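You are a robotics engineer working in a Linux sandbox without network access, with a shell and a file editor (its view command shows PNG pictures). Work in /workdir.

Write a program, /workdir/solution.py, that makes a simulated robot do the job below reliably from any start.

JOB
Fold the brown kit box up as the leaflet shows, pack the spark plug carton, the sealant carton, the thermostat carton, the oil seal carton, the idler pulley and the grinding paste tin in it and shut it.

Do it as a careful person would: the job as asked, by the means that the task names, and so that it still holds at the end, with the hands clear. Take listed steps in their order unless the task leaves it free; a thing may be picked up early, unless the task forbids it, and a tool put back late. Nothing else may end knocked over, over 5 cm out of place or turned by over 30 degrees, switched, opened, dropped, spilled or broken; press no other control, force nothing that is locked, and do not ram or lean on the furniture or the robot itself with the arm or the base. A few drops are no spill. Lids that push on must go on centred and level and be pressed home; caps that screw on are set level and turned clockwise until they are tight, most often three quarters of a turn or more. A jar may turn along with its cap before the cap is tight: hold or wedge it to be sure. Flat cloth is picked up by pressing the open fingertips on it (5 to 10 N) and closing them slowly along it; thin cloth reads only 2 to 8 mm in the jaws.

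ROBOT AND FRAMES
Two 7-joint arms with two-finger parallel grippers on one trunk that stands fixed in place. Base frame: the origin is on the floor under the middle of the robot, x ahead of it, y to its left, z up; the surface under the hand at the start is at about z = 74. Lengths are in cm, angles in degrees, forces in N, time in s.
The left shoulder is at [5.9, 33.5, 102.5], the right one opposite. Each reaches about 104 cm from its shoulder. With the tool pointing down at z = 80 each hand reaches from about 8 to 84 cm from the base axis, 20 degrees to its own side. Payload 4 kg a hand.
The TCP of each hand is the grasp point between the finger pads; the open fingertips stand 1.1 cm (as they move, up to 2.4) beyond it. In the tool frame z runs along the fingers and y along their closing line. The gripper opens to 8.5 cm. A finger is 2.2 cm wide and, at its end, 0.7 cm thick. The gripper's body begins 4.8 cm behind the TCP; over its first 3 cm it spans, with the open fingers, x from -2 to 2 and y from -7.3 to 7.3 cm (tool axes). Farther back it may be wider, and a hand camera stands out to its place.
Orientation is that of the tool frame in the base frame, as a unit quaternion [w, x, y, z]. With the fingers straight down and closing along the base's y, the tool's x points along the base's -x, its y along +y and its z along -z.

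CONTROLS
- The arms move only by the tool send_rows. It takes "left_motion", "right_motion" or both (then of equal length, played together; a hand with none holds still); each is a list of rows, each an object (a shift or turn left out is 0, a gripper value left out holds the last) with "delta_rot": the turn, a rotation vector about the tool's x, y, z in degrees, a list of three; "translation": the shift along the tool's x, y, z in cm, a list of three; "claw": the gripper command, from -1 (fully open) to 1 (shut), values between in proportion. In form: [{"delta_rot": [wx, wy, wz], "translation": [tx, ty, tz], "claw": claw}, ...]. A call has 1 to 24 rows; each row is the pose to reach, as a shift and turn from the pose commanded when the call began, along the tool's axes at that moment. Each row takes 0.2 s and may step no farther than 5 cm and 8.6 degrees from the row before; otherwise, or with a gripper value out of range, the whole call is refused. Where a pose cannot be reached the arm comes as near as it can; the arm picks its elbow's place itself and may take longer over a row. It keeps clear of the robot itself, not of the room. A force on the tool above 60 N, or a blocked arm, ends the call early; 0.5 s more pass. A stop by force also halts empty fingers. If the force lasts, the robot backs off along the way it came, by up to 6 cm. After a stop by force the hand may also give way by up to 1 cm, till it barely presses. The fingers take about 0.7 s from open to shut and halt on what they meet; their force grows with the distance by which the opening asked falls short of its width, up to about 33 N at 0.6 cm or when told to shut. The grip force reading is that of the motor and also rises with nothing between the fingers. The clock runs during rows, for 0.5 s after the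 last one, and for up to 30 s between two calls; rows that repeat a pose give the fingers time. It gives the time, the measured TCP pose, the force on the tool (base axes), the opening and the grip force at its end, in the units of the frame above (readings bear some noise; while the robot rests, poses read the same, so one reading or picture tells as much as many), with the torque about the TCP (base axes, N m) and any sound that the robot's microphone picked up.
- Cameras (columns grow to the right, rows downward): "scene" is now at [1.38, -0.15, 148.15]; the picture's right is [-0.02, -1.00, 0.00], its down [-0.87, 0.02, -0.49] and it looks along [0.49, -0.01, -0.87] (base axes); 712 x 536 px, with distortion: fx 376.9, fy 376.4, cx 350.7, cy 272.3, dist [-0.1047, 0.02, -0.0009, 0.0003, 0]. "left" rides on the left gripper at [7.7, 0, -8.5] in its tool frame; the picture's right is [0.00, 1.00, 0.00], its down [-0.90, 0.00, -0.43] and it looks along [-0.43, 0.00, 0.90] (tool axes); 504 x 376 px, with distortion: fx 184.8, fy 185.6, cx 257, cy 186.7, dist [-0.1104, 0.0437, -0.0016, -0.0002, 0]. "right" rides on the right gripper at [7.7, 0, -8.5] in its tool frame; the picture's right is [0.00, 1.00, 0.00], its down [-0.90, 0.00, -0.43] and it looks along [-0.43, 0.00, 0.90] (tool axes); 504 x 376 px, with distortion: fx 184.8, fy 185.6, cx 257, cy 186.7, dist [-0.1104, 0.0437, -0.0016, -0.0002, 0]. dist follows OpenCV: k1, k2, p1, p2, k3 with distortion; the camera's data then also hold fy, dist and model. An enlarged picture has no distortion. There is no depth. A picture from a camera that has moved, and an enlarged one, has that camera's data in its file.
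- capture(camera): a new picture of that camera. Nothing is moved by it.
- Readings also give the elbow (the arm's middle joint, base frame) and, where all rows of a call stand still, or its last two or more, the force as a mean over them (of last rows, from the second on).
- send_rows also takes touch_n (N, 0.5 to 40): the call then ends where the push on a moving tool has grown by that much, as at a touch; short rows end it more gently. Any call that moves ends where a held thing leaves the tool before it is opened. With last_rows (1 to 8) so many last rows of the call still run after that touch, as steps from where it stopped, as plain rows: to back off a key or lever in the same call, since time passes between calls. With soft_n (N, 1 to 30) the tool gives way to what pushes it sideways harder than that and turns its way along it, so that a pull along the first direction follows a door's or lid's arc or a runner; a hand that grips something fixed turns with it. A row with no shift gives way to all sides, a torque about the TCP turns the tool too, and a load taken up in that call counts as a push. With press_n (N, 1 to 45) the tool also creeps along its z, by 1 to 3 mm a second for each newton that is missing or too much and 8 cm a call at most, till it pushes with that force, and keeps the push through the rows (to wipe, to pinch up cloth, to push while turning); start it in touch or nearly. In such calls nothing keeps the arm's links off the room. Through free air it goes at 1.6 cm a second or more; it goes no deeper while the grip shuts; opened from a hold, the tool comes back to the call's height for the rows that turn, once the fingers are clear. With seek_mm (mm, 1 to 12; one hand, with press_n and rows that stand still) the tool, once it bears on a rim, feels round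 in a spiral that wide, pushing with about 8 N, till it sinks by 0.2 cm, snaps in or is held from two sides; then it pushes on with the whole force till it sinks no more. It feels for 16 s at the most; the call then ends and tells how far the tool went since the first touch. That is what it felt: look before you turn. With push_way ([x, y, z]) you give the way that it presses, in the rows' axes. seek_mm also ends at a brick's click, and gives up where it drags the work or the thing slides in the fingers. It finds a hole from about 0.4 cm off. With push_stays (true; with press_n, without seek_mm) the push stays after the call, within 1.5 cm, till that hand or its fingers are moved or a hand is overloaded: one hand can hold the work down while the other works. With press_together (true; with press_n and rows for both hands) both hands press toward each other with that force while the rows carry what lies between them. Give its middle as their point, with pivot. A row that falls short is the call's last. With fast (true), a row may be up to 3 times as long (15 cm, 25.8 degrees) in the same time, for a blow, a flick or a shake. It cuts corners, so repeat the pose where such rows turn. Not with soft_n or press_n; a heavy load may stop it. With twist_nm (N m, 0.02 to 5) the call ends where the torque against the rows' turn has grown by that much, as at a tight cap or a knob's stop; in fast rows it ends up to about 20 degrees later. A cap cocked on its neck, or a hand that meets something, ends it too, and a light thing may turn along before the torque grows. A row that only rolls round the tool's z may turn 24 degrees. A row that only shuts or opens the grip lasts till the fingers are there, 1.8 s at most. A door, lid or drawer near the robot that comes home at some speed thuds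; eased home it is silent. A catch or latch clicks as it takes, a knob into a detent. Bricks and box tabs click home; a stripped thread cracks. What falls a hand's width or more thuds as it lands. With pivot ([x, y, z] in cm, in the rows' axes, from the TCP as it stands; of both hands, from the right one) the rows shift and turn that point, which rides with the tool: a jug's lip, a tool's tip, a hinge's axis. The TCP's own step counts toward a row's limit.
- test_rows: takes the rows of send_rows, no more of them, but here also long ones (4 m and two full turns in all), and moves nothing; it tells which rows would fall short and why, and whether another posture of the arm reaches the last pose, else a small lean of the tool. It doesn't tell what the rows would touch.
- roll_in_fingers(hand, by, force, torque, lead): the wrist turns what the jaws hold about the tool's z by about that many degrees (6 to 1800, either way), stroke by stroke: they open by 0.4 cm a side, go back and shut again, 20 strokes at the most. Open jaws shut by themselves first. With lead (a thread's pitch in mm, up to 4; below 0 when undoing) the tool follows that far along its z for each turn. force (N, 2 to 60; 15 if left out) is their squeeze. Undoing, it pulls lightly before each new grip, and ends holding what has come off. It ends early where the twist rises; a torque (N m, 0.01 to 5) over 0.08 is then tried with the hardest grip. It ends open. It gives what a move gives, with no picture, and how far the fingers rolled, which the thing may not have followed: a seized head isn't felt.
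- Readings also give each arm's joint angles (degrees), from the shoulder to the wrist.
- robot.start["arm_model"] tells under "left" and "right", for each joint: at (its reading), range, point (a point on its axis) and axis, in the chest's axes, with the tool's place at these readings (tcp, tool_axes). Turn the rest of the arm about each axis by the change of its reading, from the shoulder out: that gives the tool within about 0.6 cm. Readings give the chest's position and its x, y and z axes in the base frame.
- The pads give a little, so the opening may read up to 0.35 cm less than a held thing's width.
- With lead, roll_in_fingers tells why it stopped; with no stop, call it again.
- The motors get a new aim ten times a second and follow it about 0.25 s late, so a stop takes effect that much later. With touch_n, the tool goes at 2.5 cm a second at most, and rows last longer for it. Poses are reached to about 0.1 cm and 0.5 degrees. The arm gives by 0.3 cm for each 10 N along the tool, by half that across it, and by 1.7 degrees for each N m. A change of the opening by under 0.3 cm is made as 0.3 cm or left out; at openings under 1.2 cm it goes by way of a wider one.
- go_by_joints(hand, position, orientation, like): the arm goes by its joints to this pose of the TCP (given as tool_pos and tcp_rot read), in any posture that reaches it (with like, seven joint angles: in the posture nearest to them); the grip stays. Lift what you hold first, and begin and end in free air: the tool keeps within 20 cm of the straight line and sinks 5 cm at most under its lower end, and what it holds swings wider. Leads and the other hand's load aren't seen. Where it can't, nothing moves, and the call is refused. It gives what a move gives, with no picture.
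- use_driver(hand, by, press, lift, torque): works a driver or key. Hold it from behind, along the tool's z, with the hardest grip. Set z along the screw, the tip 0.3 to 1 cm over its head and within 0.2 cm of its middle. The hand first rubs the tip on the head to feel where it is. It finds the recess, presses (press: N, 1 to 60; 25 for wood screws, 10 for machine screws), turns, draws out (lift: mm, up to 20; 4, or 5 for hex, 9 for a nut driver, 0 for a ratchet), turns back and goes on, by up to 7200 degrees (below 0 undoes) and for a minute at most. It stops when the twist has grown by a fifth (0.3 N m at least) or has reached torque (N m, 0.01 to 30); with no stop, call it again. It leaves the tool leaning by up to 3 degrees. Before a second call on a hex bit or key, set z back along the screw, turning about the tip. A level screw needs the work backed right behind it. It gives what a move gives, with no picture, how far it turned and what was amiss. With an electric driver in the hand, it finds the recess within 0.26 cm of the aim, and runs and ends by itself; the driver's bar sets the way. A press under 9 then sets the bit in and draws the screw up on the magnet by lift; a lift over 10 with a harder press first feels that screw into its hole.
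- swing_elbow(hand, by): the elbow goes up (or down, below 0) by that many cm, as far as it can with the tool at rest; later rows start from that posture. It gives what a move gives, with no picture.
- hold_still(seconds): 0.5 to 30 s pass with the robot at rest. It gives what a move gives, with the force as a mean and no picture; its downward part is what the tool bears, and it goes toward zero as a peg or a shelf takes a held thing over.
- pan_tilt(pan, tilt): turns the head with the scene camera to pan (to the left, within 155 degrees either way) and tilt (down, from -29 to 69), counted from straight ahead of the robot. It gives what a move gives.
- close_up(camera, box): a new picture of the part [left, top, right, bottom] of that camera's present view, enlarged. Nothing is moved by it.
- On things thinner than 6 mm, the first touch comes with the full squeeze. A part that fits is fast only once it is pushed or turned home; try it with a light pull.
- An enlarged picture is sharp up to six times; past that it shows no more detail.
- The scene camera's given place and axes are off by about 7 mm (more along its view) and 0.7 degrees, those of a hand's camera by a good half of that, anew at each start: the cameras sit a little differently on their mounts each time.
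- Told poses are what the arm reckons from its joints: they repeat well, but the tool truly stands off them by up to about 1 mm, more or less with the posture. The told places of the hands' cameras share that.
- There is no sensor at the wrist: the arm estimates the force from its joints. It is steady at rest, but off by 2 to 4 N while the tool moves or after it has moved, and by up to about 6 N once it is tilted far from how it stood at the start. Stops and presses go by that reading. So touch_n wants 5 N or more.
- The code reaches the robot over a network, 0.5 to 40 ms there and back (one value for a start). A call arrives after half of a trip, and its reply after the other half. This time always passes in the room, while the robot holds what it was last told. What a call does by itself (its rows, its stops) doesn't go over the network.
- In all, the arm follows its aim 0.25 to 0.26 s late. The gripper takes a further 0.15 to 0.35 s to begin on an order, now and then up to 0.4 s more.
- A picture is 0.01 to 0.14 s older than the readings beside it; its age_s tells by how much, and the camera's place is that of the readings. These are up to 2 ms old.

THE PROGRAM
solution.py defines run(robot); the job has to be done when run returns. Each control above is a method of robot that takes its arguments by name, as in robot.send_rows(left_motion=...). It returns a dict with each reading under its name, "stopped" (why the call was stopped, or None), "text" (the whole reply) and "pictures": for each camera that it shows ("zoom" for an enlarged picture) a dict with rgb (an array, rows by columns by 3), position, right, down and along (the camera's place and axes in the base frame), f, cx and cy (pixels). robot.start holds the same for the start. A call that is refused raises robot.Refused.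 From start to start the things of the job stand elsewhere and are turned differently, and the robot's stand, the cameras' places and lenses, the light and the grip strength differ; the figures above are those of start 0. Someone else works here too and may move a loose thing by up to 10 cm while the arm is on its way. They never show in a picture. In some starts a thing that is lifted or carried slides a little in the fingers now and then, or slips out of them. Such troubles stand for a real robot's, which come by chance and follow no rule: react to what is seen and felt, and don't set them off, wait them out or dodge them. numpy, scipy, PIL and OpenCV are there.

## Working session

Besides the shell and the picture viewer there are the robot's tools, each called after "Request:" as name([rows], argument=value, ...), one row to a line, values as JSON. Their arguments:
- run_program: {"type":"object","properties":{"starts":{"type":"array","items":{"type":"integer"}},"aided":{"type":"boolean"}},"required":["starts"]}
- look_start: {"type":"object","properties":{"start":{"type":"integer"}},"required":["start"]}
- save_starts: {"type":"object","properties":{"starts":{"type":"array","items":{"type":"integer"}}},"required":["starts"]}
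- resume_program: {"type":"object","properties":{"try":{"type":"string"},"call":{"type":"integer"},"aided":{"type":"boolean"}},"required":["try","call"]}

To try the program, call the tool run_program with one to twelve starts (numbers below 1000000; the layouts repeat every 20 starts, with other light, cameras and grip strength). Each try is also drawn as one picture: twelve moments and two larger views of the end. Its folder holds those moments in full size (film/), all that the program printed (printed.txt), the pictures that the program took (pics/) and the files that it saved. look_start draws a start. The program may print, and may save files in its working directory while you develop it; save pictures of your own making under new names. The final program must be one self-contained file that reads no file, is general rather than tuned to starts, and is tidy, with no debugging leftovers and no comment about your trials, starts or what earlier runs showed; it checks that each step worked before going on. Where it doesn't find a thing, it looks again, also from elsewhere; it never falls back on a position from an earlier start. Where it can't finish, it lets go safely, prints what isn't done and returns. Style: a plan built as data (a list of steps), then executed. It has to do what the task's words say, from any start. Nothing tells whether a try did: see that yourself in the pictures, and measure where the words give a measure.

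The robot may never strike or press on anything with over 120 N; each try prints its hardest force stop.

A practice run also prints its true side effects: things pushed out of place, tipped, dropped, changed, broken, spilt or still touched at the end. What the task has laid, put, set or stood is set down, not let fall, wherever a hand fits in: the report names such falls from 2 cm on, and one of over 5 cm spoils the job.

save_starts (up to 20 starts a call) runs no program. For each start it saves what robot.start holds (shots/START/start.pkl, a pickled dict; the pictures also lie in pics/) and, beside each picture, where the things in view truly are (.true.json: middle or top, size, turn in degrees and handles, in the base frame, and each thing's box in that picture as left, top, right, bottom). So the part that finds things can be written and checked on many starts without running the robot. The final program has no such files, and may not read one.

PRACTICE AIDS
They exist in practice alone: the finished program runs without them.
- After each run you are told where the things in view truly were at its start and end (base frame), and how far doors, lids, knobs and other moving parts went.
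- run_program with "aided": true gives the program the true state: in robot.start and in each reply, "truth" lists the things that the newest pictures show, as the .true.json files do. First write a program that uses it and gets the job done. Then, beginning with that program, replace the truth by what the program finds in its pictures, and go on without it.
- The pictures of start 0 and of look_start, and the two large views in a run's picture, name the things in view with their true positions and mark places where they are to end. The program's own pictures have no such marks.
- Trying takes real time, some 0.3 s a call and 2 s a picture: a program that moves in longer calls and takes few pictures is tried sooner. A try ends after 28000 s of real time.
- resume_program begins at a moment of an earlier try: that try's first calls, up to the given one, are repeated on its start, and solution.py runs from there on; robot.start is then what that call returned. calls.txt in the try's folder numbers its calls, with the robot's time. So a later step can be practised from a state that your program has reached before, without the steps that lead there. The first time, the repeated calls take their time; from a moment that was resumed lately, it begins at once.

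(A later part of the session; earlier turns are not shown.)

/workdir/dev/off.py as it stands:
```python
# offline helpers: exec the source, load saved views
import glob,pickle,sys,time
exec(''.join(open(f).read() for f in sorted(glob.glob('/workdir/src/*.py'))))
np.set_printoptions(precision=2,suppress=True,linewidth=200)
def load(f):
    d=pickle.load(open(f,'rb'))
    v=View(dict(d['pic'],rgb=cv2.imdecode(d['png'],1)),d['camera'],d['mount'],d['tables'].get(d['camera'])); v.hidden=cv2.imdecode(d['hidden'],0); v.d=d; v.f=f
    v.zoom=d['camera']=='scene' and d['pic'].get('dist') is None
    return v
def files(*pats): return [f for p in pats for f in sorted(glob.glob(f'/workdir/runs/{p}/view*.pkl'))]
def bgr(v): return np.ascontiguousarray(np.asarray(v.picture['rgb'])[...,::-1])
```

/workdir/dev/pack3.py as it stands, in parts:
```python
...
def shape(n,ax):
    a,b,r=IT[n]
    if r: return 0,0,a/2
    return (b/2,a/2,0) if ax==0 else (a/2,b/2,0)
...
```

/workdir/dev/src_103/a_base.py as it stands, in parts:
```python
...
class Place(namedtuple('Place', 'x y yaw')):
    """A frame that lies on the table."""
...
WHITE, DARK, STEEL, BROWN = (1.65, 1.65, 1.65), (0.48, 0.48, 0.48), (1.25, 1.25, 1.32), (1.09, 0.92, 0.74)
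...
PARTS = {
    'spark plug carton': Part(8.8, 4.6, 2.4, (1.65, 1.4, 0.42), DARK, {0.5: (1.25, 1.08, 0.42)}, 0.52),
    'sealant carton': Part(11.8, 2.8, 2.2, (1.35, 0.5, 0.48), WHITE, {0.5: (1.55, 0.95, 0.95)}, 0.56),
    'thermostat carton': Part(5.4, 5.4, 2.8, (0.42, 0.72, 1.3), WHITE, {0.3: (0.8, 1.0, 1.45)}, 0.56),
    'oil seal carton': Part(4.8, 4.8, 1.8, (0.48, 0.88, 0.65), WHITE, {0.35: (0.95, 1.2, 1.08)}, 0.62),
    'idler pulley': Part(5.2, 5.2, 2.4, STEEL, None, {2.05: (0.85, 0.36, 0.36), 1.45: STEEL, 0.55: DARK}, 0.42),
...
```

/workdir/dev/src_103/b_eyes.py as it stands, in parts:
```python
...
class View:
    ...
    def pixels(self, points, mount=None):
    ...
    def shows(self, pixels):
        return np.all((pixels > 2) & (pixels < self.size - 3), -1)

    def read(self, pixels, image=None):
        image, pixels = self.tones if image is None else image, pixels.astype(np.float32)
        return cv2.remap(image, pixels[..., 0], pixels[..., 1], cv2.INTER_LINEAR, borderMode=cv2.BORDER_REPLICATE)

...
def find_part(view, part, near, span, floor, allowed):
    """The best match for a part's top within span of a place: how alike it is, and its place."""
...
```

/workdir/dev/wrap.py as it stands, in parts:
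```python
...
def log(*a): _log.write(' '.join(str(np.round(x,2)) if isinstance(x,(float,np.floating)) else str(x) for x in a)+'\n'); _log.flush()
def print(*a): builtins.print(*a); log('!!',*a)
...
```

View /tmp/a.png

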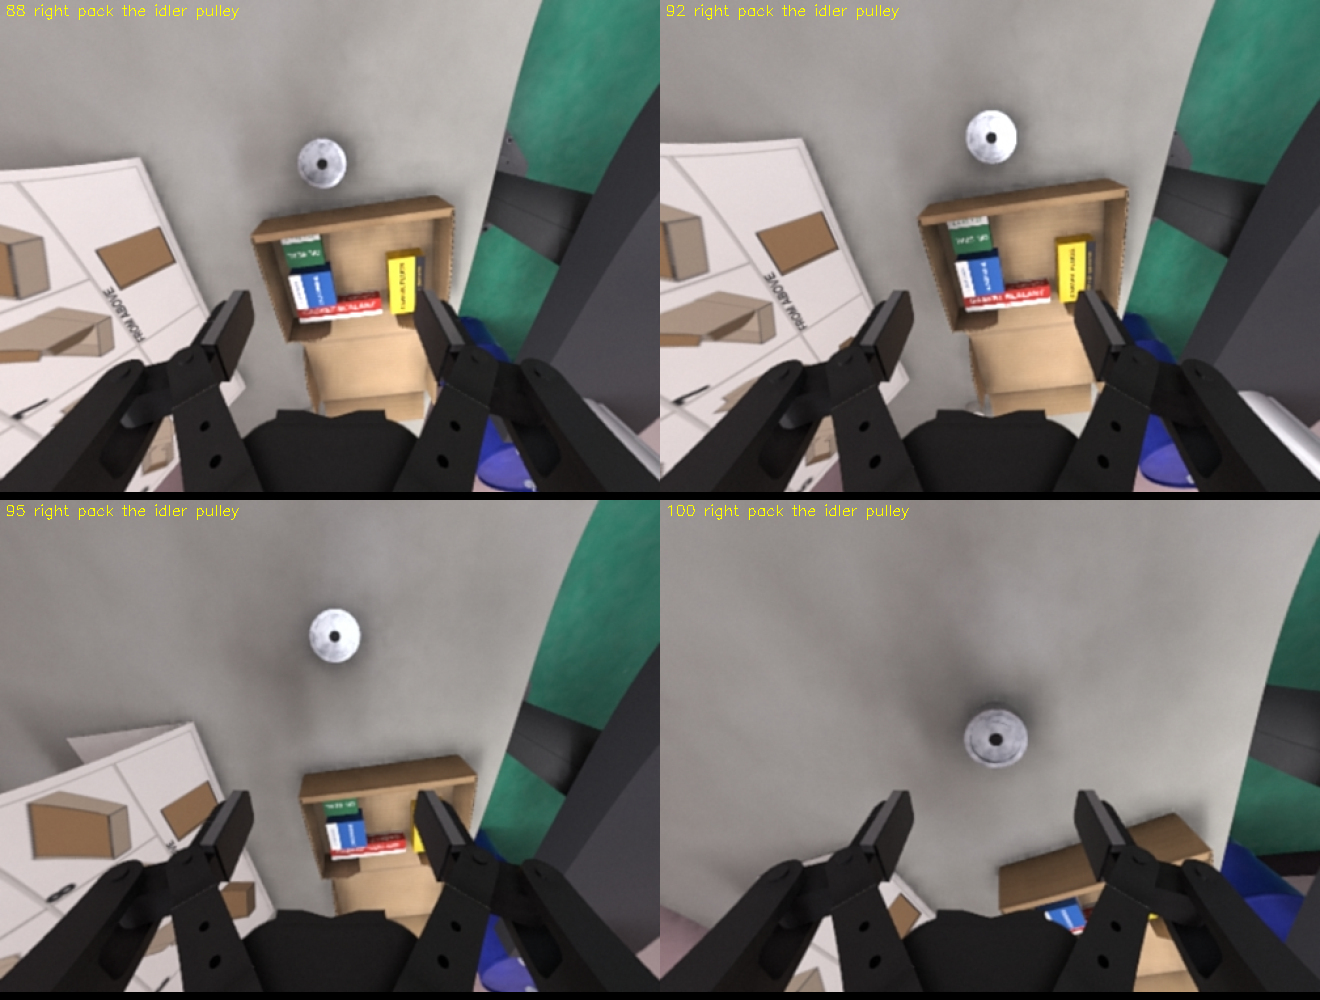

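```bash
cd /workdir; cat dev/wrap.py; cat dev/show.py; cat dev/log.sh; grep -n "view\|look" runs/103_start327/log.txt | sed -n 1,5p; tail -60 runs/103_start327/log.txt | cut -c1-220
```

```text
# ======================= development wrapper
import pickle, builtins, base64, time as _time
np.set_printoptions(precision=2, suppress=True, linewidth=220)
_log=open('log.txt','w'); _jl=open('joints.txt','w'); _st={'n':0,'truth':{},'k':0,'step':''}
def log(*a): _log.write(' '.join(str(np.round(x,2)) if isinstance(x,(float,np.floating)) else str(x) for x in a)+'\n'); _log.flush()
def print(*a): builtins.print(*a); log('!!',*a)
TN={'near wall':'left side','far wall':'right side','near wing':'left lid wing','far wing':'right lid wing','flap':'lid flap'}
def tname(n): return 'brown kit box '+TN.get(n,n.replace('near','left').replace('far','right'))
def tangles(): return {n:_st['truth'][tname(n)]['now'] for n in PANELS if tname(n) in _st['truth']}
def short(): return ' '.join(f"{''.join(w[0] for w in n.split()) if ' ' in n and 'wing' not in n else n.replace('near ','n').replace('far ','f') if 'wing' in n else n}={v:.0f}" if n!='front wall' else f'FW={v:.0f}' for n,v in tangles().items() if abs(v)>1.5 and n in _st['seen'])
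def tbox():
    b=_st['truth'].get('brown kit box')
    if not b: return None
    ys=[]
    for n in('near wall','far wall','front wall','back wall'):
        t=_st['truth'].get(tname(n))
        if t and n in _st['seen']: ys.append(b['yaw']+wrapped(heading(t['axis'])-b['yaw'],90))
    return Place(*b['centre'][:2],float(np.mean(ys+[b['yaw']])))
_call=Arms.call
def _c(self,control,**k):
    r=_call(self,control,**k); _st['n']+=1
    if r.get('truth'):
        _st['truth'].update({t['name']:t for t in r['truth']}); names={t['name'] for t in r['truth']}; _st['seen']={n for n in PANELS if tname(n) in names}; _st['names']=names
    h=re.findall(r'heard:.*',r['text'])
    if control=='send_rows' and (OPT.get('verbose') and any(v in _st['step'] for v in OPT['verbose']) or r['stopped'] or h):
        w=_st['work']; B=w.box or Place(0,0,0)
        log('   ',_st['n'],f"{r['clock']:.0f}s",short() if _st['truth'] else '',*[f"|{x[0]} tip{B.local(self.measured(x).tip()).round(1)} F{(self.force(x)@B.axes()).round()} w{self.measured(x).width:.2f}" for x in HANDS if x+'_motion' in k],*h,(r['stopped'] or '')[:90])
    if control=='send_rows' and r.get('truth'):
        for name,x,_ in [_st['work'].held]*bool(_st['work'].held):
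            t=[t for t in r['truth'] if t['name']==name]; P=self.measured(x)
            if t and x+'_motion' in k: log('      held',_st['n'],((t[0]['centre']-P.tip())@P.axes).round(1),'yaw',round(wrapped(t[0]['yaw']-heading(P.axes[:,0]),90)),'tilt',t[0]['tilt'],f'w{P.width:.2f}',self.force(x).round())
    if control in('send_rows','go_by_joints'):
        _jl.write(f"{_st['n']} {_st['step'][-16:]} "+' | '.join(f"{np.round(r[x+'_joint angles']).astype(int)} tip{self.measured(x).tip().round().astype(int)} att{attitude(x,self.measured(x).axes).round().astype(int)}" if x+'_motion' in k or k.get('hand')==x else '' for x in HANDS)+'\n'); _jl.flush()
    if control=='send_rows' and re.search('short|reach',r['text']): log('    TEXT',[l for l in r['text'].split('\n') if re.search('short|reach',l)],self.now['left_joint angles'],self.now['right_joint angles'])
    if control=='send_rows':
        for x in HANDS:
            q=np.abs(r[x+'_joint angles']); m=(vec(175,126,175,145,175,117,175)-q); _st['jm']=min(_st.get('jm',(99,'')),(round(m.min()),f'{x[0]}{m.argmin()+1}'))
            _st['fm']=max(_st.get('fm',0),np.linalg.norm(r[x+'_ft_force']))
    return r
Arms.call=_c
_view=Work.view
def _v(self,camera,around=None):
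    v=_view(self,camera,around); _st['k']+=1; v.k=_st['k']
    if OPT.get('save',1):
        pic={k:x for k,x in v.picture.items() if k!='rgb'}
        pickle.dump(dict(pic=pic,png=cv2.imencode('.png',np.asarray(v.picture['rgb']))[1],hidden=cv2.imencode('.png',v.hidden)[1],camera=camera,mount=v.mount,step=_st['step'],box=self.box and tuple(self.box),angles=dict(self.angles),loose=set(self.loose),
          parts={k:tuple(p) for k,p in self.parts.items()},tables=self.tables,tbox=_st['truth'] and tbox() and tuple(tbox()),tangles=tangles(),truth={k:t for k,t in _st['truth'].items() if k in _st.get('names',())},edge=self.edge and tuple(self.edge),leaflet=self.leaflet and tuple(self.leaflet),n=_st['n']),open(f'view{v.k:03}.pkl','wb'))
    return v
Work.view=_v
_fit=fit_box
def fit_box(*a,**k):
    r=_fit(*a,**k); _st['agree']=r[1]; return r
def moved():
    for n in PARTS:
        t=_st['truth'].get(n)
        if t:
            old=_st.setdefault('pp',{}).get(n); _st['pp'][n]=t['centre']
            if old and n not in _st['step'] and not in_box(_st['work'],Place(*t['centre'][:2],0)) and np.linalg.norm(np.subtract(old,t['centre']))>0.7: log('    MOVED',n,old,t['centre'])
_look=Work.look
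def _l(self):
    before=self.box; v=_look(self); t=_st['truth'] and tbox()
    log('    look',v.k,f"agree {_st['agree']:.2f} moved",vec(*self.box)-before,*(['err',vec(*self.box)-t] if t else []))
    if OPT.get('true_box'): self.box=t
    moved()
    return v
Work.look=_l
_hinge=hinge_angle
def hinge_angle(views,place,before,after,name):
    m=_hinge(views,place,before,after,name); t=tangles().get(name)
    log('    hinge',_st['k']-1,name,'true',t,'seen',m,'|',short() if t is not None else '')
    return t if OPT.get('true_hinges') else m
_spot=spot_part
def spot_part(work,view,name,near,span,*a):
    t=_st['truth'].get(name); ok=None
    if not OPT.get('true_parts'): ok=_spot(work,view,name,near,span,*a)
    else:
        if t: work.parts[name]=Place(*t['centre'][:2],t['yaw'])
        ok=bool(t)
    p=work.parts.get(name); B=work.box
    log('    part',view.k,name[:7],ok,f"score {_st.get('score',0):.2f}",*(['at',(B.local(p.world(0*Z))[:2] if in_box(work,p) else vec(p.x,p.y)).round(1)] if p else []),*(['err',vec(p.x-t['centre'][0],p.y-t['centre'][1],wrapped(p.yaw-t['yaw'],90) if PARTS[name].band else 0).round(1),f"z{t['centre'][2]-74:.1f} tilt",t['tilt']] if t and p else []))
    return ok
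_fp=find_part
def find_part(*a,**k):
    r=_fp(*a,**k); _st['score']=r[0] if a[1].marks else max(r[0],_st['score']); return r
_sp=spot_patch
def spot_patch(work,view,name,span):
    r=_sp(work,view,name,span); t=_st['truth'].get(name); p=work.parts[name]
    log('    patch',view.k,name[:7],r and np.round(r,1),'at',work.box.local(p.world(0*Z))[:2].round(1),*(['err',vec(p.x-t['centre'][0],p.y-t['centre'][1]).round(1),f"z{t['centre'][2]-74:.1f} tilt",t['tilt']] if t else [])); return r
_take=take
def take(work,name,hand,grip,*a):
    if a: log('    grip',np.round(grip,1))
    return _take(work,name,hand,grip,*a)
_send=Arms.send
def _s(self,rows,options):
    w=_st['work']
    for name,hand,_ in [w.held]*bool(w.held):
        ys=OPT.get('slip',{}).get(name[:3])
        if ys and hand in rows and len(rows[hand])>5 and not options:
            y=[w.box.local(p.tip())[1] for p in rows[hand]]; k=int(np.argmin(np.abs(np.array(y)-ys[0])))
            if abs(y[k]-ys[0])<3:
                log('    INJECT',name,w.box.local(rows[hand][k].tip())); ys.pop(0)
                rows={hand:[p.opened(PARTS[name].width+1.2) if k<=i<k+3 else p for i,p in enumerate((rows[hand][:k+2]+rows[hand][k+1:k+2]*3)[:24])]}
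                _send(self,rows,options); return 'the held thing left the tool (injected)'
    return _send(self,rows,options)
Arms.send=_s
def _pack_state(w):
    d={k:v for k,v in w.__dict__.items() if k not in('arms','overview','parts','held','vacant')}
    d={k:(('Place',tuple(v)) if isinstance(v,Place) else v) for k,v in d.items()}
    o=w.overview
    return dict(d=d,parts={k:tuple(p) for k,p in w.parts.items()},aims={h:tuple(p) for h,p in w.arms.aims.items()},leaflet=w.arms.leaflet and tuple(w.arms.leaflet),truth=_st['truth'],
       overview=o and (dict(o.picture,rgb=None),cv2.imencode('.jpg',np.asarray(o.picture['rgb']))[1],o.mount))
def run(robot):
    work=Work(robot); _st['work']=work; first=0; _st['seen']=set(PANELS)
    if robot.start.get('truth'): _st['truth'].update({t['name']:t for t in robot.start['truth']})
    if STATE:
        first,n,s=pickle.loads(base64.b64decode(STATE)); _st['n']=n
        for k,v in s['d'].items(): setattr(work,k,Place(*v[1]) if isinstance(v,tuple) and v[:1]==('Place',) else v)
        work.parts={k:Place(*p) for k,p in s['parts'].items()}; work.arms.aims={h:Pose(*p) for h,p in s['aims'].items()}; work.arms.leaflet=s['leaflet'] and Block(*s['leaflet'])
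        if s['overview']: work.overview=View(dict(s['overview'][0],rgb=cv2.imdecode(s['overview'][1],1)),'scene',s['overview'][2])
        if robot.start.get('truth'): _st['truth']={**s['truth'],**_st['truth']}
    for number,step in enumerate(PLAN):
        if number<first or number in OPT.get('skip',()): continue
        if number>OPT.get('last',99): break
        pickle.dump((number,_st['n'],_pack_state(work)),open(f'state{number:02}.pkl','wb')); _st['step']=step.name; _st.pop('jm',0); _st.pop('fm',0)
        log(f"#{number} {step.name} call {_st['n']} t={work.arms.now['clock']:.0f}")
        ok=attempt(work,step)
        if step.skill is find_blank and work.box: log('    mounts',*[v.round(2) for v in work.mounts.values()],*(['err',vec(*work.box)-tbox()] if _st['truth'] else []))
        if step.skill is choose_station: log('    box',vec(*work.box),'edge',vec(*work.edge),'leaflet',vec(*work.leaflet),'station',vec(*work.station),work.first_side)
        if _st.get('jm',(99,))[0]<8 or _st.get('fm',0)>40: log('    joint margin',_st.get('jm'),'force',_st.get('fm'))
        if not ok:
            print('Not done:', step.name); return
    log('END',work.arms.now['clock'],short() if _st['truth'] else '')
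    if 'extra' in globals(): extra(work)
# show.py run_dir out.png k1 k2 ... : montage of saved views
import sys,pickle,cv2,numpy as np
d=sys.argv[1]; ims=[]
for k in sys.argv[3:]:
    dd=d
    if ':' in k: dd,k=k.split(':'); dd='runs/'+dd
    v=pickle.load(open(f'{dd}/view{int(k):03}.pkl','rb'))
    im=cv2.imdecode(v['png'],1)[...,::-1].copy()
    s=min(660/im.shape[1],500/im.shape[0]); im=cv2.resize(im,None,fx=s,fy=s,interpolation=cv2.INTER_AREA)
    c=np.zeros((500,660,3),np.uint8); c[:im.shape[0],:im.shape[1]]=im[:500,:660]
    cv2.putText(c,f"{k} {v['camera']} {v['step']}",(5,15),0,0.5,(0,255,255),1); ims.append(c)
n=3 if len(ims)>4 else 2
while len(ims)%n: ims.append(np.zeros_like(ims[0]))
cv2.imwrite(sys.argv[2],np.vstack([np.hstack(ims[i:i+n]) for i in range(0,len(ims),n)]))
# log.sh n [pattern]: condensed logs of the last n runs
for d in $(ls -d /workdir/runs/* | tail -${1:-1}); do echo $d; python3 /workdir/dev/cond.py $d "$2"; done
6:    look 9 agree 0.99 moved [-0.02 -0.01 -0.04] err [ 0.02 -0.12 -0.02]
17:    look 10 agree 0.99 moved [-0.   -0.01 -0.01] err [ 0.01 -0.13 -0.03]
18:    look 11 agree 0.99 moved [ 0.49  0.23 -0.15] err [ 0.01 -0.2  -0.18]
21:    look 14 agree 0.99 moved [-0.  0.  0.] err [ 0.   -0.19 -0.17]
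30:    look 15 agree 0.97 moved [-0.01 -0.01 -0.03] err [-0.  -0.2 -0.2]
      held 342 [ 0.1  0.  -0.2] yaw -14 tilt 180 w5.20 [0. 1. 0.]
      held 343 [ 0.  -0.1 -0.2] yaw -14 tilt 180 w5.20 [-3. -0. 10.]
      held 344 [ 0.1 -0.   4.6] yaw -14 tilt 180 w6.75 [ 1. -0.  0.]
    part 94 idler p False score 0.28 at [ 61. -28.] err [ 0.  -0.1  0. ] z1.2 tilt 180
    patch 94 idler p [4.6 4.8] at [  3.9 -25.2] err [-0.1 -0.3] z1.2 tilt 180
    part 95 idler p False score 0.26 at [ 60.9 -28.2] err [-0.1 -0.3  0. ] z1.2 tilt 180
    patch 95 idler p [4.3 4.8] at [  3.6 -25.2] err [-0.4 -0.3] z1.2 tilt 180
    grip [180.    0.    0.    0.    1.    2.7]
      held 353 [-0.1 -0.5  0.5] yaw 5 tilt 180 w7.92 [1. 0. 2.]
      held 354 [-0.1 -0.  -0.2] yaw 5 tilt 180 w5.15 [1. 0. 1.]
      held 355 [-0.1 -0.1 -0.1] yaw 5 tilt 180 w5.15 [-1.  0. -1.]
      held 356 [-0.  -0.1 -0.2] yaw 5 tilt 180 w5.15 [-1.  1.  7.]
      held 357 [-0.  -0.   4.8] yaw 5 tilt 180 w6.64 [1. 1. 0.]
    part 97 idler p False score 0.27 at [ 61. -28.] err [ 0.  -0.1  0. ] z1.2 tilt 180
    patch 97 idler p [4.6 4.6] at [  3.9 -25.3] err [-0.1 -0.4] z1.2 tilt 180
    part 98 idler p False score 0.22 at [ 60.9 -28.3] err [-0.1 -0.4  0. ] z1.2 tilt 180
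    patch 98 idler p [4.2 4.8] at [  3.7 -25.2] err [-0.3 -0.4] z1.2 tilt 180
    grip [180.    0.    0.    0.    1.    2.6]
      held 366 [-0.1 -0.5  0.5] yaw -13 tilt 180 w7.84 [1. 1. 2.]
      held 367 [-0.1 -0.1 -0.1] yaw -13 tilt 180 w5.20 [0. 0. 3.]
      held 368 [-0.1 -0.  -0.1] yaw -13 tilt 180 w5.20 [-1. -1. -1.]
      held 369 [-0.1 -0.  -0.1] yaw -13 tilt 180 w5.20 [-2. -1.  8.]
      held 370 [ 0.  -0.1  4.8] yaw -13 tilt 180 w6.75 [2. 0. 0.]
    part 100 idler p False score 0.31 at [ 61. -28.] err [0. 0. 0.] z1.2 tilt 180
    part 100 idler p False score 0.31 at [ 61. -28.] err [0. 0. 0.] z1.2 tilt 180
    part 101 idler p False score 0.21 at [ 61. -28.] err [0. 0. 0.] z1.2 tilt 180
    part 102 idler p False score 0.20 at [ 61. -28.] err [0. 0. 0.] z1.2 tilt 180
    part 103 idler p False score 0.10 at [ 61. -28.] err [0. 0. 0.] z1.2 tilt 180
    part 104 idler p False score 0.13 at [ 61. -28.] err [0. 0. 0.] z1.2 tilt 180
    part 105 idler p False score 0.11 at [ 61. -28.] err [0. 0. 0.] z1.2 tilt 180
    part 106 idler p False score 0.11 at [ 61. -28.] err [0. 0. 0.] z1.2 tilt 180
!! pack the idler pulley: the idler pulley is not to be seen
    part 107 idler p False score 0.31 at [ 61. -28.] err [0. 0. 0.] z1.2 tilt 180
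    part 107 idler p False score 0.12 at [ 61. -28.] err [0. 0. 0.] z1.2 tilt 180
    part 108 idler p False score 0.20 at [ 61. -28.] err [0. 0. 0.] z1.2 tilt 180
    part 109 idler p False score 0.17 at [ 61. -28.] err [0. 0. 0.] z1.2 tilt 180
    part 110 idler p False score 0.12 at [ 61. -28.] err [0. 0. 0.] z1.2 tilt 180
    part 111 idler p False score 0.15 at [ 61. -28.] err [0. 0. 0.] z1.2 tilt 180
    part 112 idler p False score 0.12 at [ 61. -28.] err [0. 0. 0.] z1.2 tilt 180
    part 113 idler p False score 0.12 at [ 61. -28.] err [0. 0. 0.] z1.2 tilt 180
!! pack the idler pulley: the idler pulley is not to be seen
    part 114 idler p False score 0.30 at [ 61. -28.] err [0. 0. 0.] z1.2 tilt 180
    part 114 idler p False score 0.13 at [ 61. -28.] err [0. 0. 0.] z1.2 tilt 180
    part 115 idler p False score 0.21 at [ 61. -28.] err [0. 0. 0.] z1.2 tilt 180
    part 116 idler p False score 0.17 at [ 61. -28.] err [0. 0. 0.] z1.2 tilt 180
    part 117 idler p False score 0.13 at [ 61. -28.] err [0. 0. 0.] z1.2 tilt 180
    part 118 idler p False score 0.13 at [ 61. -28.] err [0. 0. 0.] z1.2 tilt 180
    part 119 idler p False score 0.11 at [ 61. -28.] err [0. 0. 0.] z1.2 tilt 180
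    part 120 idler p False score 0.12 at [ 61. -28.] err [0. 0. 0.] z1.2 tilt 180
!! pack the idler pulley: the idler pulley is not to be seen
    part 121 idler p False score 0.31 at [ 61. -28.] err [0. 0. 0.] z1.2 tilt 180
    part 121 idler p False score 0.12 at [ 61. -28.] err [0. 0. 0.] z1.2 tilt 180
    part 122 idler p False score 0.20 at [ 61. -28.] err [0. 0. 0.] z1.2 tilt 180
    part 123 idler p False score 0.18 at [ 61. -28.] err [0. 0. 0.] z1.2 tilt 180
    part 124 idler p False score 0.13 at [ 61. -28.] err [0. 0. 0.] z1.2 tilt 180
    part 125 idler p False score 0.13 at [ 61. -28.] err [0. 0. 0.] z1.2 tilt 180
    part 126 idler p False score 0.14 at [ 61. -28.] err [0. 0. 0.] z1.2 tilt 180
    part 127 idler p False score 0.12 at [ 61. -28.] err [0. 0. 0.] z1.2 tilt 180
!! pack the idler pulley: the idler pulley is not to be seen
!! Not done: pack the idler pulley
```

```bash
cd /workdir; cat > dev/u1.py <<'E'
exec(open('/workdir/dev/off.py').read())
P=PARTS['idler pulley']; T=PARTS['grinding paste tin']
models={'up':P,'u1':P._replace(marks={0.55:DARK}),'u2':P._replace(marks={0.56:DARK,0.55:DARK}),'u3':P._replace(marks={0.56:(.3,.3,.3),0.55:(.3,.3,.3)}),'tin':T,'tinu':T._replace(marks={})}
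al=lambda p: np.ones(p.shape[:-1],bool)
for f in files('103_start327','103_start324','103_start322'):
    d=pickle.load(open(f,'rb'))
    t=d['truth'].get('idler pulley')
    if not t or t['tilt']<170 or t['centre'][2]>76: continue
    k=int(f[-7:-4])
    if k>108: continue
    v=load(f)
    if not v.shows(v.pixels(np.array(t['centre']))): continue
    near=Place(t['centre'][0]+0.8,t['centre'][1]-0.7,0)
    out=[]
    for n,m in models.items():
        s,p=find_part(v,m,near,3,0,al); out.append(f"{n} {s:.2f} e{np.hypot(p.x-t['centre'][0],p.y-t['centre'][1]):.1f}")
    print(f[-24:],v.camera,*out,sep=' | ')
E
python3 dev/u1.py
```

```text
103_start327/view088.pkl | right | up 0.29 e0.3 | u1 0.85 e0.3 | u2 0.86 e0.3 | u3 0.85 e0.3 | tin 0.50 e0.6 | tinu 0.50 e0.6
103_start327/view089.pkl | right | up 0.23 e0.4 | u1 0.78 e0.3 | u2 0.80 e0.3 | u3 0.78 e0.3 | tin 0.53 e0.2 | tinu 0.53 e0.2
103_start327/view090.pkl | scene | up 0.37 e0.3 | u1 0.87 e0.2 | u2 0.87 e0.2 | u3 0.86 e0.2 | tin 0.56 e0.8 | tinu 0.58 e0.8
103_start327/view091.pkl | right | up 0.22 e0.1 | u1 0.88 e0.2 | u2 0.88 e0.3 | u3 0.86 e0.3 | tin 0.62 e0.5 | tinu 0.64 e0.5
103_start327/view092.pkl | right | up 0.25 e0.2 | u1 0.90 e0.3 | u2 0.90 e0.3 | u3 0.87 e0.3 | tin 0.60 e0.6 | tinu 0.61 e0.6
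103_start327/view093.pkl | scene | up 0.37 e0.3 | u1 0.87 e0.2 | u2 0.87 e0.2 | u3 0.86 e0.2 | tin 0.57 e0.8 | tinu 0.59 e0.8
103_start327/view094.pkl | right | up 0.28 e0.1 | u1 0.91 e0.2 | u2 0.90 e0.3 | u3 0.88 e0.3 | tin 0.61 e0.7 | tinu 0.62 e0.7
103_start327/view095.pkl | right | up 0.26 e0.3 | u1 0.91 e0.2 | u2 0.90 e0.2 | u3 0.88 e0.2 | tin 0.59 e0.3 | tinu 0.60 e0.3
103_start327/view096.pkl | scene | up 0.39 e0.3 | u1 0.83 e0.3 | u2 0.84 e0.3 | u3 0.84 e0.3 | tin 0.56 e0.8 | tinu 0.57 e0.8
103_start327/view097.pkl | right | up 0.27 e0.1 | u1 0.91 e0.2 | u2 0.90 e0.2 | u3 0.88 e0.2 | tin 0.61 e0.7 | tinu 0.62 e0.7
103_start327/view098.pkl | right | up 0.22 e0.2 | u1 0.90 e0.2 | u2 0.90 e0.2 | u3 0.88 e0.2 | tin 0.63 e0.6 | tinu 0.64 e0.6
103_start327/view099.pkl | scene | up 0.38 e0.3 | u1 0.83 e0.3 | u2 0.83 e0.3 | u3 0.83 e0.3 | tin 0.56 e0.9 | tinu 0.57 e0.9
103_start327/view100.pkl | right | up 0.31 e0.1 | u1 0.84 e0.1 | u2 0.85 e0.1 | u3 0.85 e0.1 | tin 0.39 e0.3 | tinu 0.42 e0.7
103_start327/view101.pkl | scene | up 0.39 e0.2 | u1 0.83 e0.3 | u2 0.84 e0.3 | u3 0.83 e0.3 | tin 0.55 e0.9 | tinu 0.57 e0.9
103_start327/view103.pkl | left | up 0.09 e0.6 | u1 0.27 e3.2 | u2 0.26 e3.2 | u3 0.21 e0.4 | tin 0.37 e3.4 | tinu 0.40 e1.9
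103_start327/view104.pkl | right | up 0.29 e0.1 | u1 0.85 e0.2 | u2 0.86 e0.2 | u3 0.85 e0.2 | tin 0.54 e0.8 | tinu 0.55 e0.8
103_start327/view105.pkl | left | up 0.07 e2.9 | u1 0.12 e5.3 | u2 0.13 e3.8 | u3 0.12 e3.8 | tin 0.13 e4.1 | tinu 0.15 e4.1
103_start327/view106.pkl | right | up 0.33 e0.2 | u1 0.85 e0.1 | u2 0.86 e0.1 | u3 0.85 e0.1 | tin 0.56 e0.6 | tinu 0.58 e0.6
103_start327/view107.pkl | right | up 0.31 e0.1 | u1 0.83 e0.2 | u2 0.84 e0.2 | u3 0.85 e0.2 | tin 0.40 e0.1 | tinu 0.42 e0.7
103_start327/view108.pkl | scene | up 0.40 e0.2 | u1 0.83 e0.3 | u2 0.84 e0.3 | u3 0.83 e0.3 | tin 0.56 e0.9 | tinu 0.57 e0.9
103_start324/view099.pkl | right | up 0.10 e1.7 | u1 0.89 e0.2 | u2 0.88 e0.2 | u3 0.85 e0.2 | tin 0.60 e0.7 | tinu 0.62 e0.7
103_start324/view103.pkl | scene | up 0.31 e0.1 | u1 0.84 e0.2 | u2 0.84 e0.2 | u3 0.82 e0.2 | tin 0.57 e0.9 | tinu 0.61 e0.9
103_start324/view104.pkl | right | up 0.27 e0.3 | u1 0.90 e0.2 | u2 0.89 e0.2 | u3 0.86 e0.2 | tin 0.62 e0.6 | tinu 0.64 e0.5
103_start324/view105.pkl | left | up 0.10 e5.3 | u1 0.15 e4.0 | u2 0.14 e4.0 | u3 0.14 e4.0 | tin 0.13 e4.2 | tinu 0.15 e5.7
103_start324/view106.pkl | right | up 0.19 e0.2 | u1 0.60 e0.2 | u2 0.63 e0.1 | u3 0.62 e0.1 | tin 0.46 e0.8 | tinu 0.49 e0.8
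103_start324/view107.pkl | left | up 0.10 e2.9 | u1 0.39 e3.3 | u2 0.33 e3.5 | u3 0.25 e1.5 | tin 0.40 e2.9 | tinu 0.47 e2.2
103_start324/view108.pkl | right | up 0.18 e0.3 | u1 0.41 e0.4 | u2 0.44 e0.1 | u3 0.43 e0.1 | tin 0.45 e0.7 | tinu 0.51 e0.7
103_start322/view104.pkl | right | up 0.29 e0.1 | u1 0.90 e0.0 | u2 0.90 e0.0 | u3 0.88 e0.0 | tin 0.50 e0.5 | tinu 0.51 e0.5
103_start322/view106.pkl | scene | up 0.38 e0.1 | u1 0.88 e0.1 | u2 0.88 e0.1 | u3 0.86 e0.1 | tin 0.60 e0.7 | tinu 0.62 e0.7
103_start322/view107.pkl | right | up 0.36 e0.0 | u1 0.93 e0.1 | u2 0.93 e0.1 | u3 0.91 e0.1 | tin 0.52 e0.5 | tinu 0.52 e0.5
```

```bash
cd /workdir; python3 - <<'E'
import glob,re
for f in sorted(glob.glob('runs/*/log.txt')):
    L=open(f).read().split('\n')
    step=''
    for i,l in enumerate(L):
        if l.startswith('#'): step=l
        if l.strip().startswith('grip ['):
            h=[x.strip() for x in L[i+1:i+5] if 'held' in x or '!!' in x]
            print(f[5:17],step[4:26].split(' call')[0],l.strip()[5:],'|',[re.sub(r'held \d+ \[.*?\] yaw \S+ ','',x)[:22] for x in h[1:3]])
E
echo; python3 - <<'E'
import glob,pickle,numpy as np
R=[]
for d in sorted(glob.glob('/workdir/runs/09[2-9]*')+glob.glob('/workdir/runs/10*')+glob.glob('/workdir/runs/08[2-9]*')):
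    for f in sorted(glob.glob(d+'/view*.pkl'))[::-1][:14]:
        v=pickle.load(open(f,'rb'))
        if v['step'].startswith('see that all') and v['tangles']:
            t=v['tangles']; R.append([t.get(n,np.nan) for n in('near wing','far wing','flap','back wall')]); break
R=np.array(R); print(len(R)); print(np.nanpercentile(R,[0,5,25,50,75,95,100],axis=0).round(1))
E
```

```text
076_start158 pack the thermostat ca [180.    0.    0.    0.    3.2   2.1] | ['tilt 17 w5.60 [-1. -1.', 'tilt 17 w5.60 [-0. -2.']
077_start163 pack the spark plug ca [0.  0.  0.  0.  1.  2.4] | ['tilt 91 w2.69 [0. 4. 3', 'tilt 73 w2.69 [-2.  0.']
077_start163 pack the spark plug ca [0.  0.  0.  0.  1.  1.2] | ['tilt 90 w2.42 [-0.  1.', 'tilt 81 w2.42 [-1.  1.']
077_start163 pack the spark plug ca [0.  0.  0.  0.  2.2 0.8] | ['tilt 90 w2.42 [-2.  0.', 'tilt 92 w2.42 [-2.  1.']
078_start163 pack the spark plug ca [0.  0.  0.  0.  1.  2.4] | ['tilt 0 w4.60 [1. 0. 0.', 'tilt 0 w4.60 [ 1. -1. ']
078_start163 pack the idler pulley  [0.  0.  0.  0.  2.4 1.2] | ['tilt 6 w0.00 [-0. -1. ', '!! pack the idler pull']
078_start163 pack the idler pulley  [0.  0.  0.  0.  2.4 3.9] | ['tilt 6 w0.00 [-0.  0. ', '!! pack the idler pull']
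079_start163 pack the idler pulley  [180.   18.    0.    0.    1.    3.5] | ['tilt 0 w5.19 [0. 0. 1.', 'tilt 16 w5.19 [ 0.  0.']
079_start163 pack the sealant carto [0.  0.  0.  0.  1.6 2.8] | ['tilt 0 w2.81 [-0. -0. ', 'tilt 0 w2.81 [-1.  1. ']
079_start163 pack the oil seal cart [270.    0.    0.    0.    2.4   3.8] | ['tilt 90 w4.72 [-1. -2.', 'tilt 89 w4.72 [-0.  0.']
079_start163 pack the oil seal cart [180.    0.    0.    0.    2.4   0.6] | ['tilt 90 w1.76 [ 0. -1.', 'tilt 40 w1.76 [-1. -1.']
079_start163 pack the oil seal cart [180.   0.   0.   0.   1.   2.] | ['tilt 0 w4.72 [-0. -0. ', 'tilt 1 w4.72 [-1. -2. ']
079_start163 pack the oil seal cart [0.  0.  0.  0.  1.  1.8] | ['tilt 0 w4.72 [-2.  1. ', 'tilt 0 w4.72 [-1. -1. ']
079_start163 pack the oil seal cart [0.  0.  0.  0.  1.  1.8] | ['tilt 0 w4.72 [-1.  0. ', 'tilt 0 w4.72 [-2. -1. ']
079_start163 pack the oil seal cart [0.  0.  0.  0.  1.  1.8] | ['tilt 0 w4.72 [-1.  0. ', 'tilt 0 w4.72 [-1. -1. ']
080_start166 pack the idler pulley  [180.   18.    0.    0.    1.    2.6] | ['tilt 0 w5.16 [ 2. -1. ', 'tilt 17 w5.16 [ 0. -1.']
080_start176 pack the spark plug ca [0.  0.  0.  0.  3.2 2.6] | ['tilt 0 w0.00 [-1. -1. ', '!! pack the spark plug']
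080_start176 pack the spark plug ca [0.  0.  0.  0.  3.2 2.5] | ['tilt 0 w0.00 [0. 0. 1.', '!! pack the spark plug']
080_start176 pack the spark plug ca [0.  0.  0.  0.  3.2 2.6] | ['tilt 0 w0.00 [-0.  1. ', '!! pack the spark plug']
080_start176 pack the spark plug ca [0.  0.  0.  0.  3.2 2.5] | ['tilt 0 w0.00 [ 0.  1. ', '!! pack the spark plug']
080_start176 pack the spark plug ca [0.  0.  0.  0.  3.2 2.6] | ['tilt 0 w0.00 [ 0. -0. ', '!! pack the spark plug']
091_start199 see that all is packed [180.    0.    0.    1.8   1.6   2.9] | ['tilt 0 w2.81 [-1. -0. ', 'tilt 0 w2.81 [-1.  0. ']
095_start308 pack the grinding past [180.    0.    0.    0.    1.    3.4] | ['tilt 0 w4.51 [-1.  2. ', 'tilt 1 w4.51 [-2.  1. ']
095_start308 see that all is packed [0.  0.  0.  0.  1.6 2.4] | ['tilt 0 w0.00 [-6.  3. ', '!! see that all is pac']
095_start308 see that all is packed [0.  0.  0.  0.  1.6 2.5] | ['tilt 0 w0.00 [-7.  2. ', '!! see that all is pac']
096_start313 pack the grinding past [0.  0.  0.  0.  1.  3.4] | ['tilt 0 w4.53 [ 1.  4. ', 'tilt 0 w4.53 [ 0.  2. ']
096_start314 pack the grinding past [0.  0.  0.  0.  2.4 1.8] | ['tilt 89 w2.53 [-1. -1.', 'tilt 39 w2.53 [-3. -1.']
096_start315 pack the grinding past [0.  0.  0.  0.  1.  3.4] | ['tilt 0 w4.44 [-3.  3. ', 'tilt 0 w4.44 [-1.  2. ']
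102_start316 pack the sealant carto [0.  0.  0.  0.  1.6 3.1] | ['tilt 22 w2.79 [2. 0. 2', 'tilt 23 w2.79 [ 0. -2.']
102_start316 pack the grinding past [0.  0.  0.  0.  1.  3.4] | ['tilt 0 w4.50 [ 0. -1. ', 'tilt 0 w4.50 [ 0. -1. ']
102_start317 pack the sealant carto [0.  0.  0.  0.  1.6 2.8] | ['tilt 0 w2.79 [-1. -1. ', 'tilt 0 w2.79 [-0. -0. ']
102_start317 pack the grinding past [0.  0.  0.  0.  1.6 3.4] | ['tilt 0 w4.49 [-2. -1. ', '369 743s flap=65 nwing']
102_start318 pack the grinding past [180.    0.    0.    0.    1.    3.4] | ['tilt 0 w4.49 [-1. -1. ', 'tilt 0 w4.49 [-2. -1. ']
102_start320 pack the sealant carto [0.  0.  0.  0.  1.6 3.3] | ['tilt 24 w2.81 [0. 0. 0', 'tilt 24 w2.81 [ 1. -1.']
102_start320 pack the grinding past [0.  0.  0.  0.  1.  3.4] | ['tilt 0 w4.43 [-0. -1. ', 'tilt 0 w4.43 [-1. -1. ']
102_start321 pack the grinding past [180.    0.    0.    0.    1.    3.4] | ['tilt 0 w4.45 [ 1. -0. ', 'tilt 0 w4.45 [ 0. -0. ']
102_start322 pack the sealant carto [0.  0.  0.  0.  1.6 2.4] | ['tilt 90 w2.20 [ 2. -1.', 'tilt 40 w2.20 [ 6.  1.']
103_start322 pack the spark plug ca [0.  0.  0.  1.8 1.  0.3] | ['tilt 0 w0.00 [1. 3. 9.', '!! pack the spark plug']
103_start322 pack the sealant carto [0.  0.  0.  0.  1.6 2.3] | ['tilt 90 w2.20 [ 3. -0.', 'tilt 90 w2.20 [ 2.  0.']
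103_start322 pack the idler pulley  [180.    0.    0.    0.    4.8   3.2] | ['tilt 180 w0.00 [1. 1. ', '!! pack the idler pull']
103_start322 pack the idler pulley  [180.    0.    0.    0.    4.8   3.2] | ['tilt 180 w0.00 [-0.  0', '!! pack the idler pull']
103_start322 pack the idler pulley  [180.    0.    0.    0.    4.8   3.2] | ['tilt 180 w0.00 [1. 1. ', '!! pack the idler pull']
103_start322 pack the idler pulley  [180.    0.    0.    0.    4.8   3.2] | ['tilt 180 w0.00 [ 1. -0', '!! pack the idler pull']
103_start322 pack the idler pulley  [180.    0.    0.    0.    4.8   3.2] | ['tilt 180 w0.00 [ 2. -1', '!! pack the idler pull']
103_start323 pack the sealant carto [180.    0.    0.    0.    1.6   3.4] | ['tilt 27 w2.81 [ 0. -1.', 'tilt 27 w2.81 [ 1. -2.']
103_start324 pack the spark plug ca [0. 0. 0. 0. 1. 0.] | ['tilt 0 w0.00 [-2.  1. ', '!! pack the spark plug']
103_start325 pack the spark plug ca [0.  0.  0.  0.  1.  0.2] | ['tilt 0 w0.00 [-1.  0. ', '!! pack the spark plug']
103_start325 pack the spark plug ca [ 0.   0.   0.  -1.8  1.6  2.6] | ['tilt 0 w0.00 [ 1. -1. ', '!! pack the spark plug']
103_start325 pack the idler pulley  [90.   0.   0.   0.   1.6  0.7] | ['tilt 0 w5.19 [-1. -1. ', 'tilt 0 w5.19 [ 0.  0. ']
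103_start326 pack the spark plug ca [0.  0.  0.  0.  1.  0.2] | ['tilt 0 w0.00 [-2.  1. ', '!! pack the spark plug']
103_start327 pack the spark plug ca [0.  0.  0.  0.  1.  2.4] | ['tilt 0 w4.61 [-1. -2. ', 'tilt 0 w4.61 [-0. -3. ']
103_start327 pack the sealant carto [0.  0.  0.  0.  1.6 2.8] | ['tilt 0 w2.80 [ 0. -3. ', 'tilt 0 w2.80 [ 1. -0. ']
103_start327 pack the idler pulley  [ 0.   0.   0.   0.   2.4 -1.8] | ['tilt 180 w0.00 [1. 1. ', '!! pack the idler pull']
103_start327 pack the idler pulley  [180.    0.    0.    0.    1.    2.1] | ['tilt 180 w5.20 [ 1. -1', 'tilt 180 w5.20 [0. 1. ']
103_start327 pack the idler pulley  [180.    0.    0.    0.    1.    2.7] | ['tilt 180 w5.15 [1. 0. ', 'tilt 180 w5.15 [-1.  0']
103_start327 pack the idler pulley  [180.    0.    0.    0.    1.    2.6] | ['tilt 180 w5.20 [0. 0. ', 'tilt 180 w5.20 [-1. -1']
103_start328 pack the spark plug ca [ 0.   0.   0.  -3.5  1.   2.6] | ['tilt 0 w4.73 [ 1.  0. ', 'tilt 2 w4.59 [-0. -1. ']
103_start328 pack the sealant carto [0.  0.  0.  0.  1.6 2.3] | ['tilt 90 w2.21 [0. 0. 0', 'tilt 90 w2.21 [ 1. -0.']
103_start329 pack the sealant carto [0.  0.  0.  0.  1.6 2.8] | ['tilt 0 w3.09 [-1. -1. ', 'tilt 0 w3.09 [0. 2. 1.']

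37
[[ 0.1  0.   0.1  0. ]
 [89.2 88.2 63.8  1.2]
 [89.9 90.5 64.7  3. ]
 [90.3 91.4 65.3 11.8]
 [90.7 91.7 66.1 33.2]
 [92.  92.3 67.9 34.6]
 [92.3 92.7 68.8 34.7]]
```

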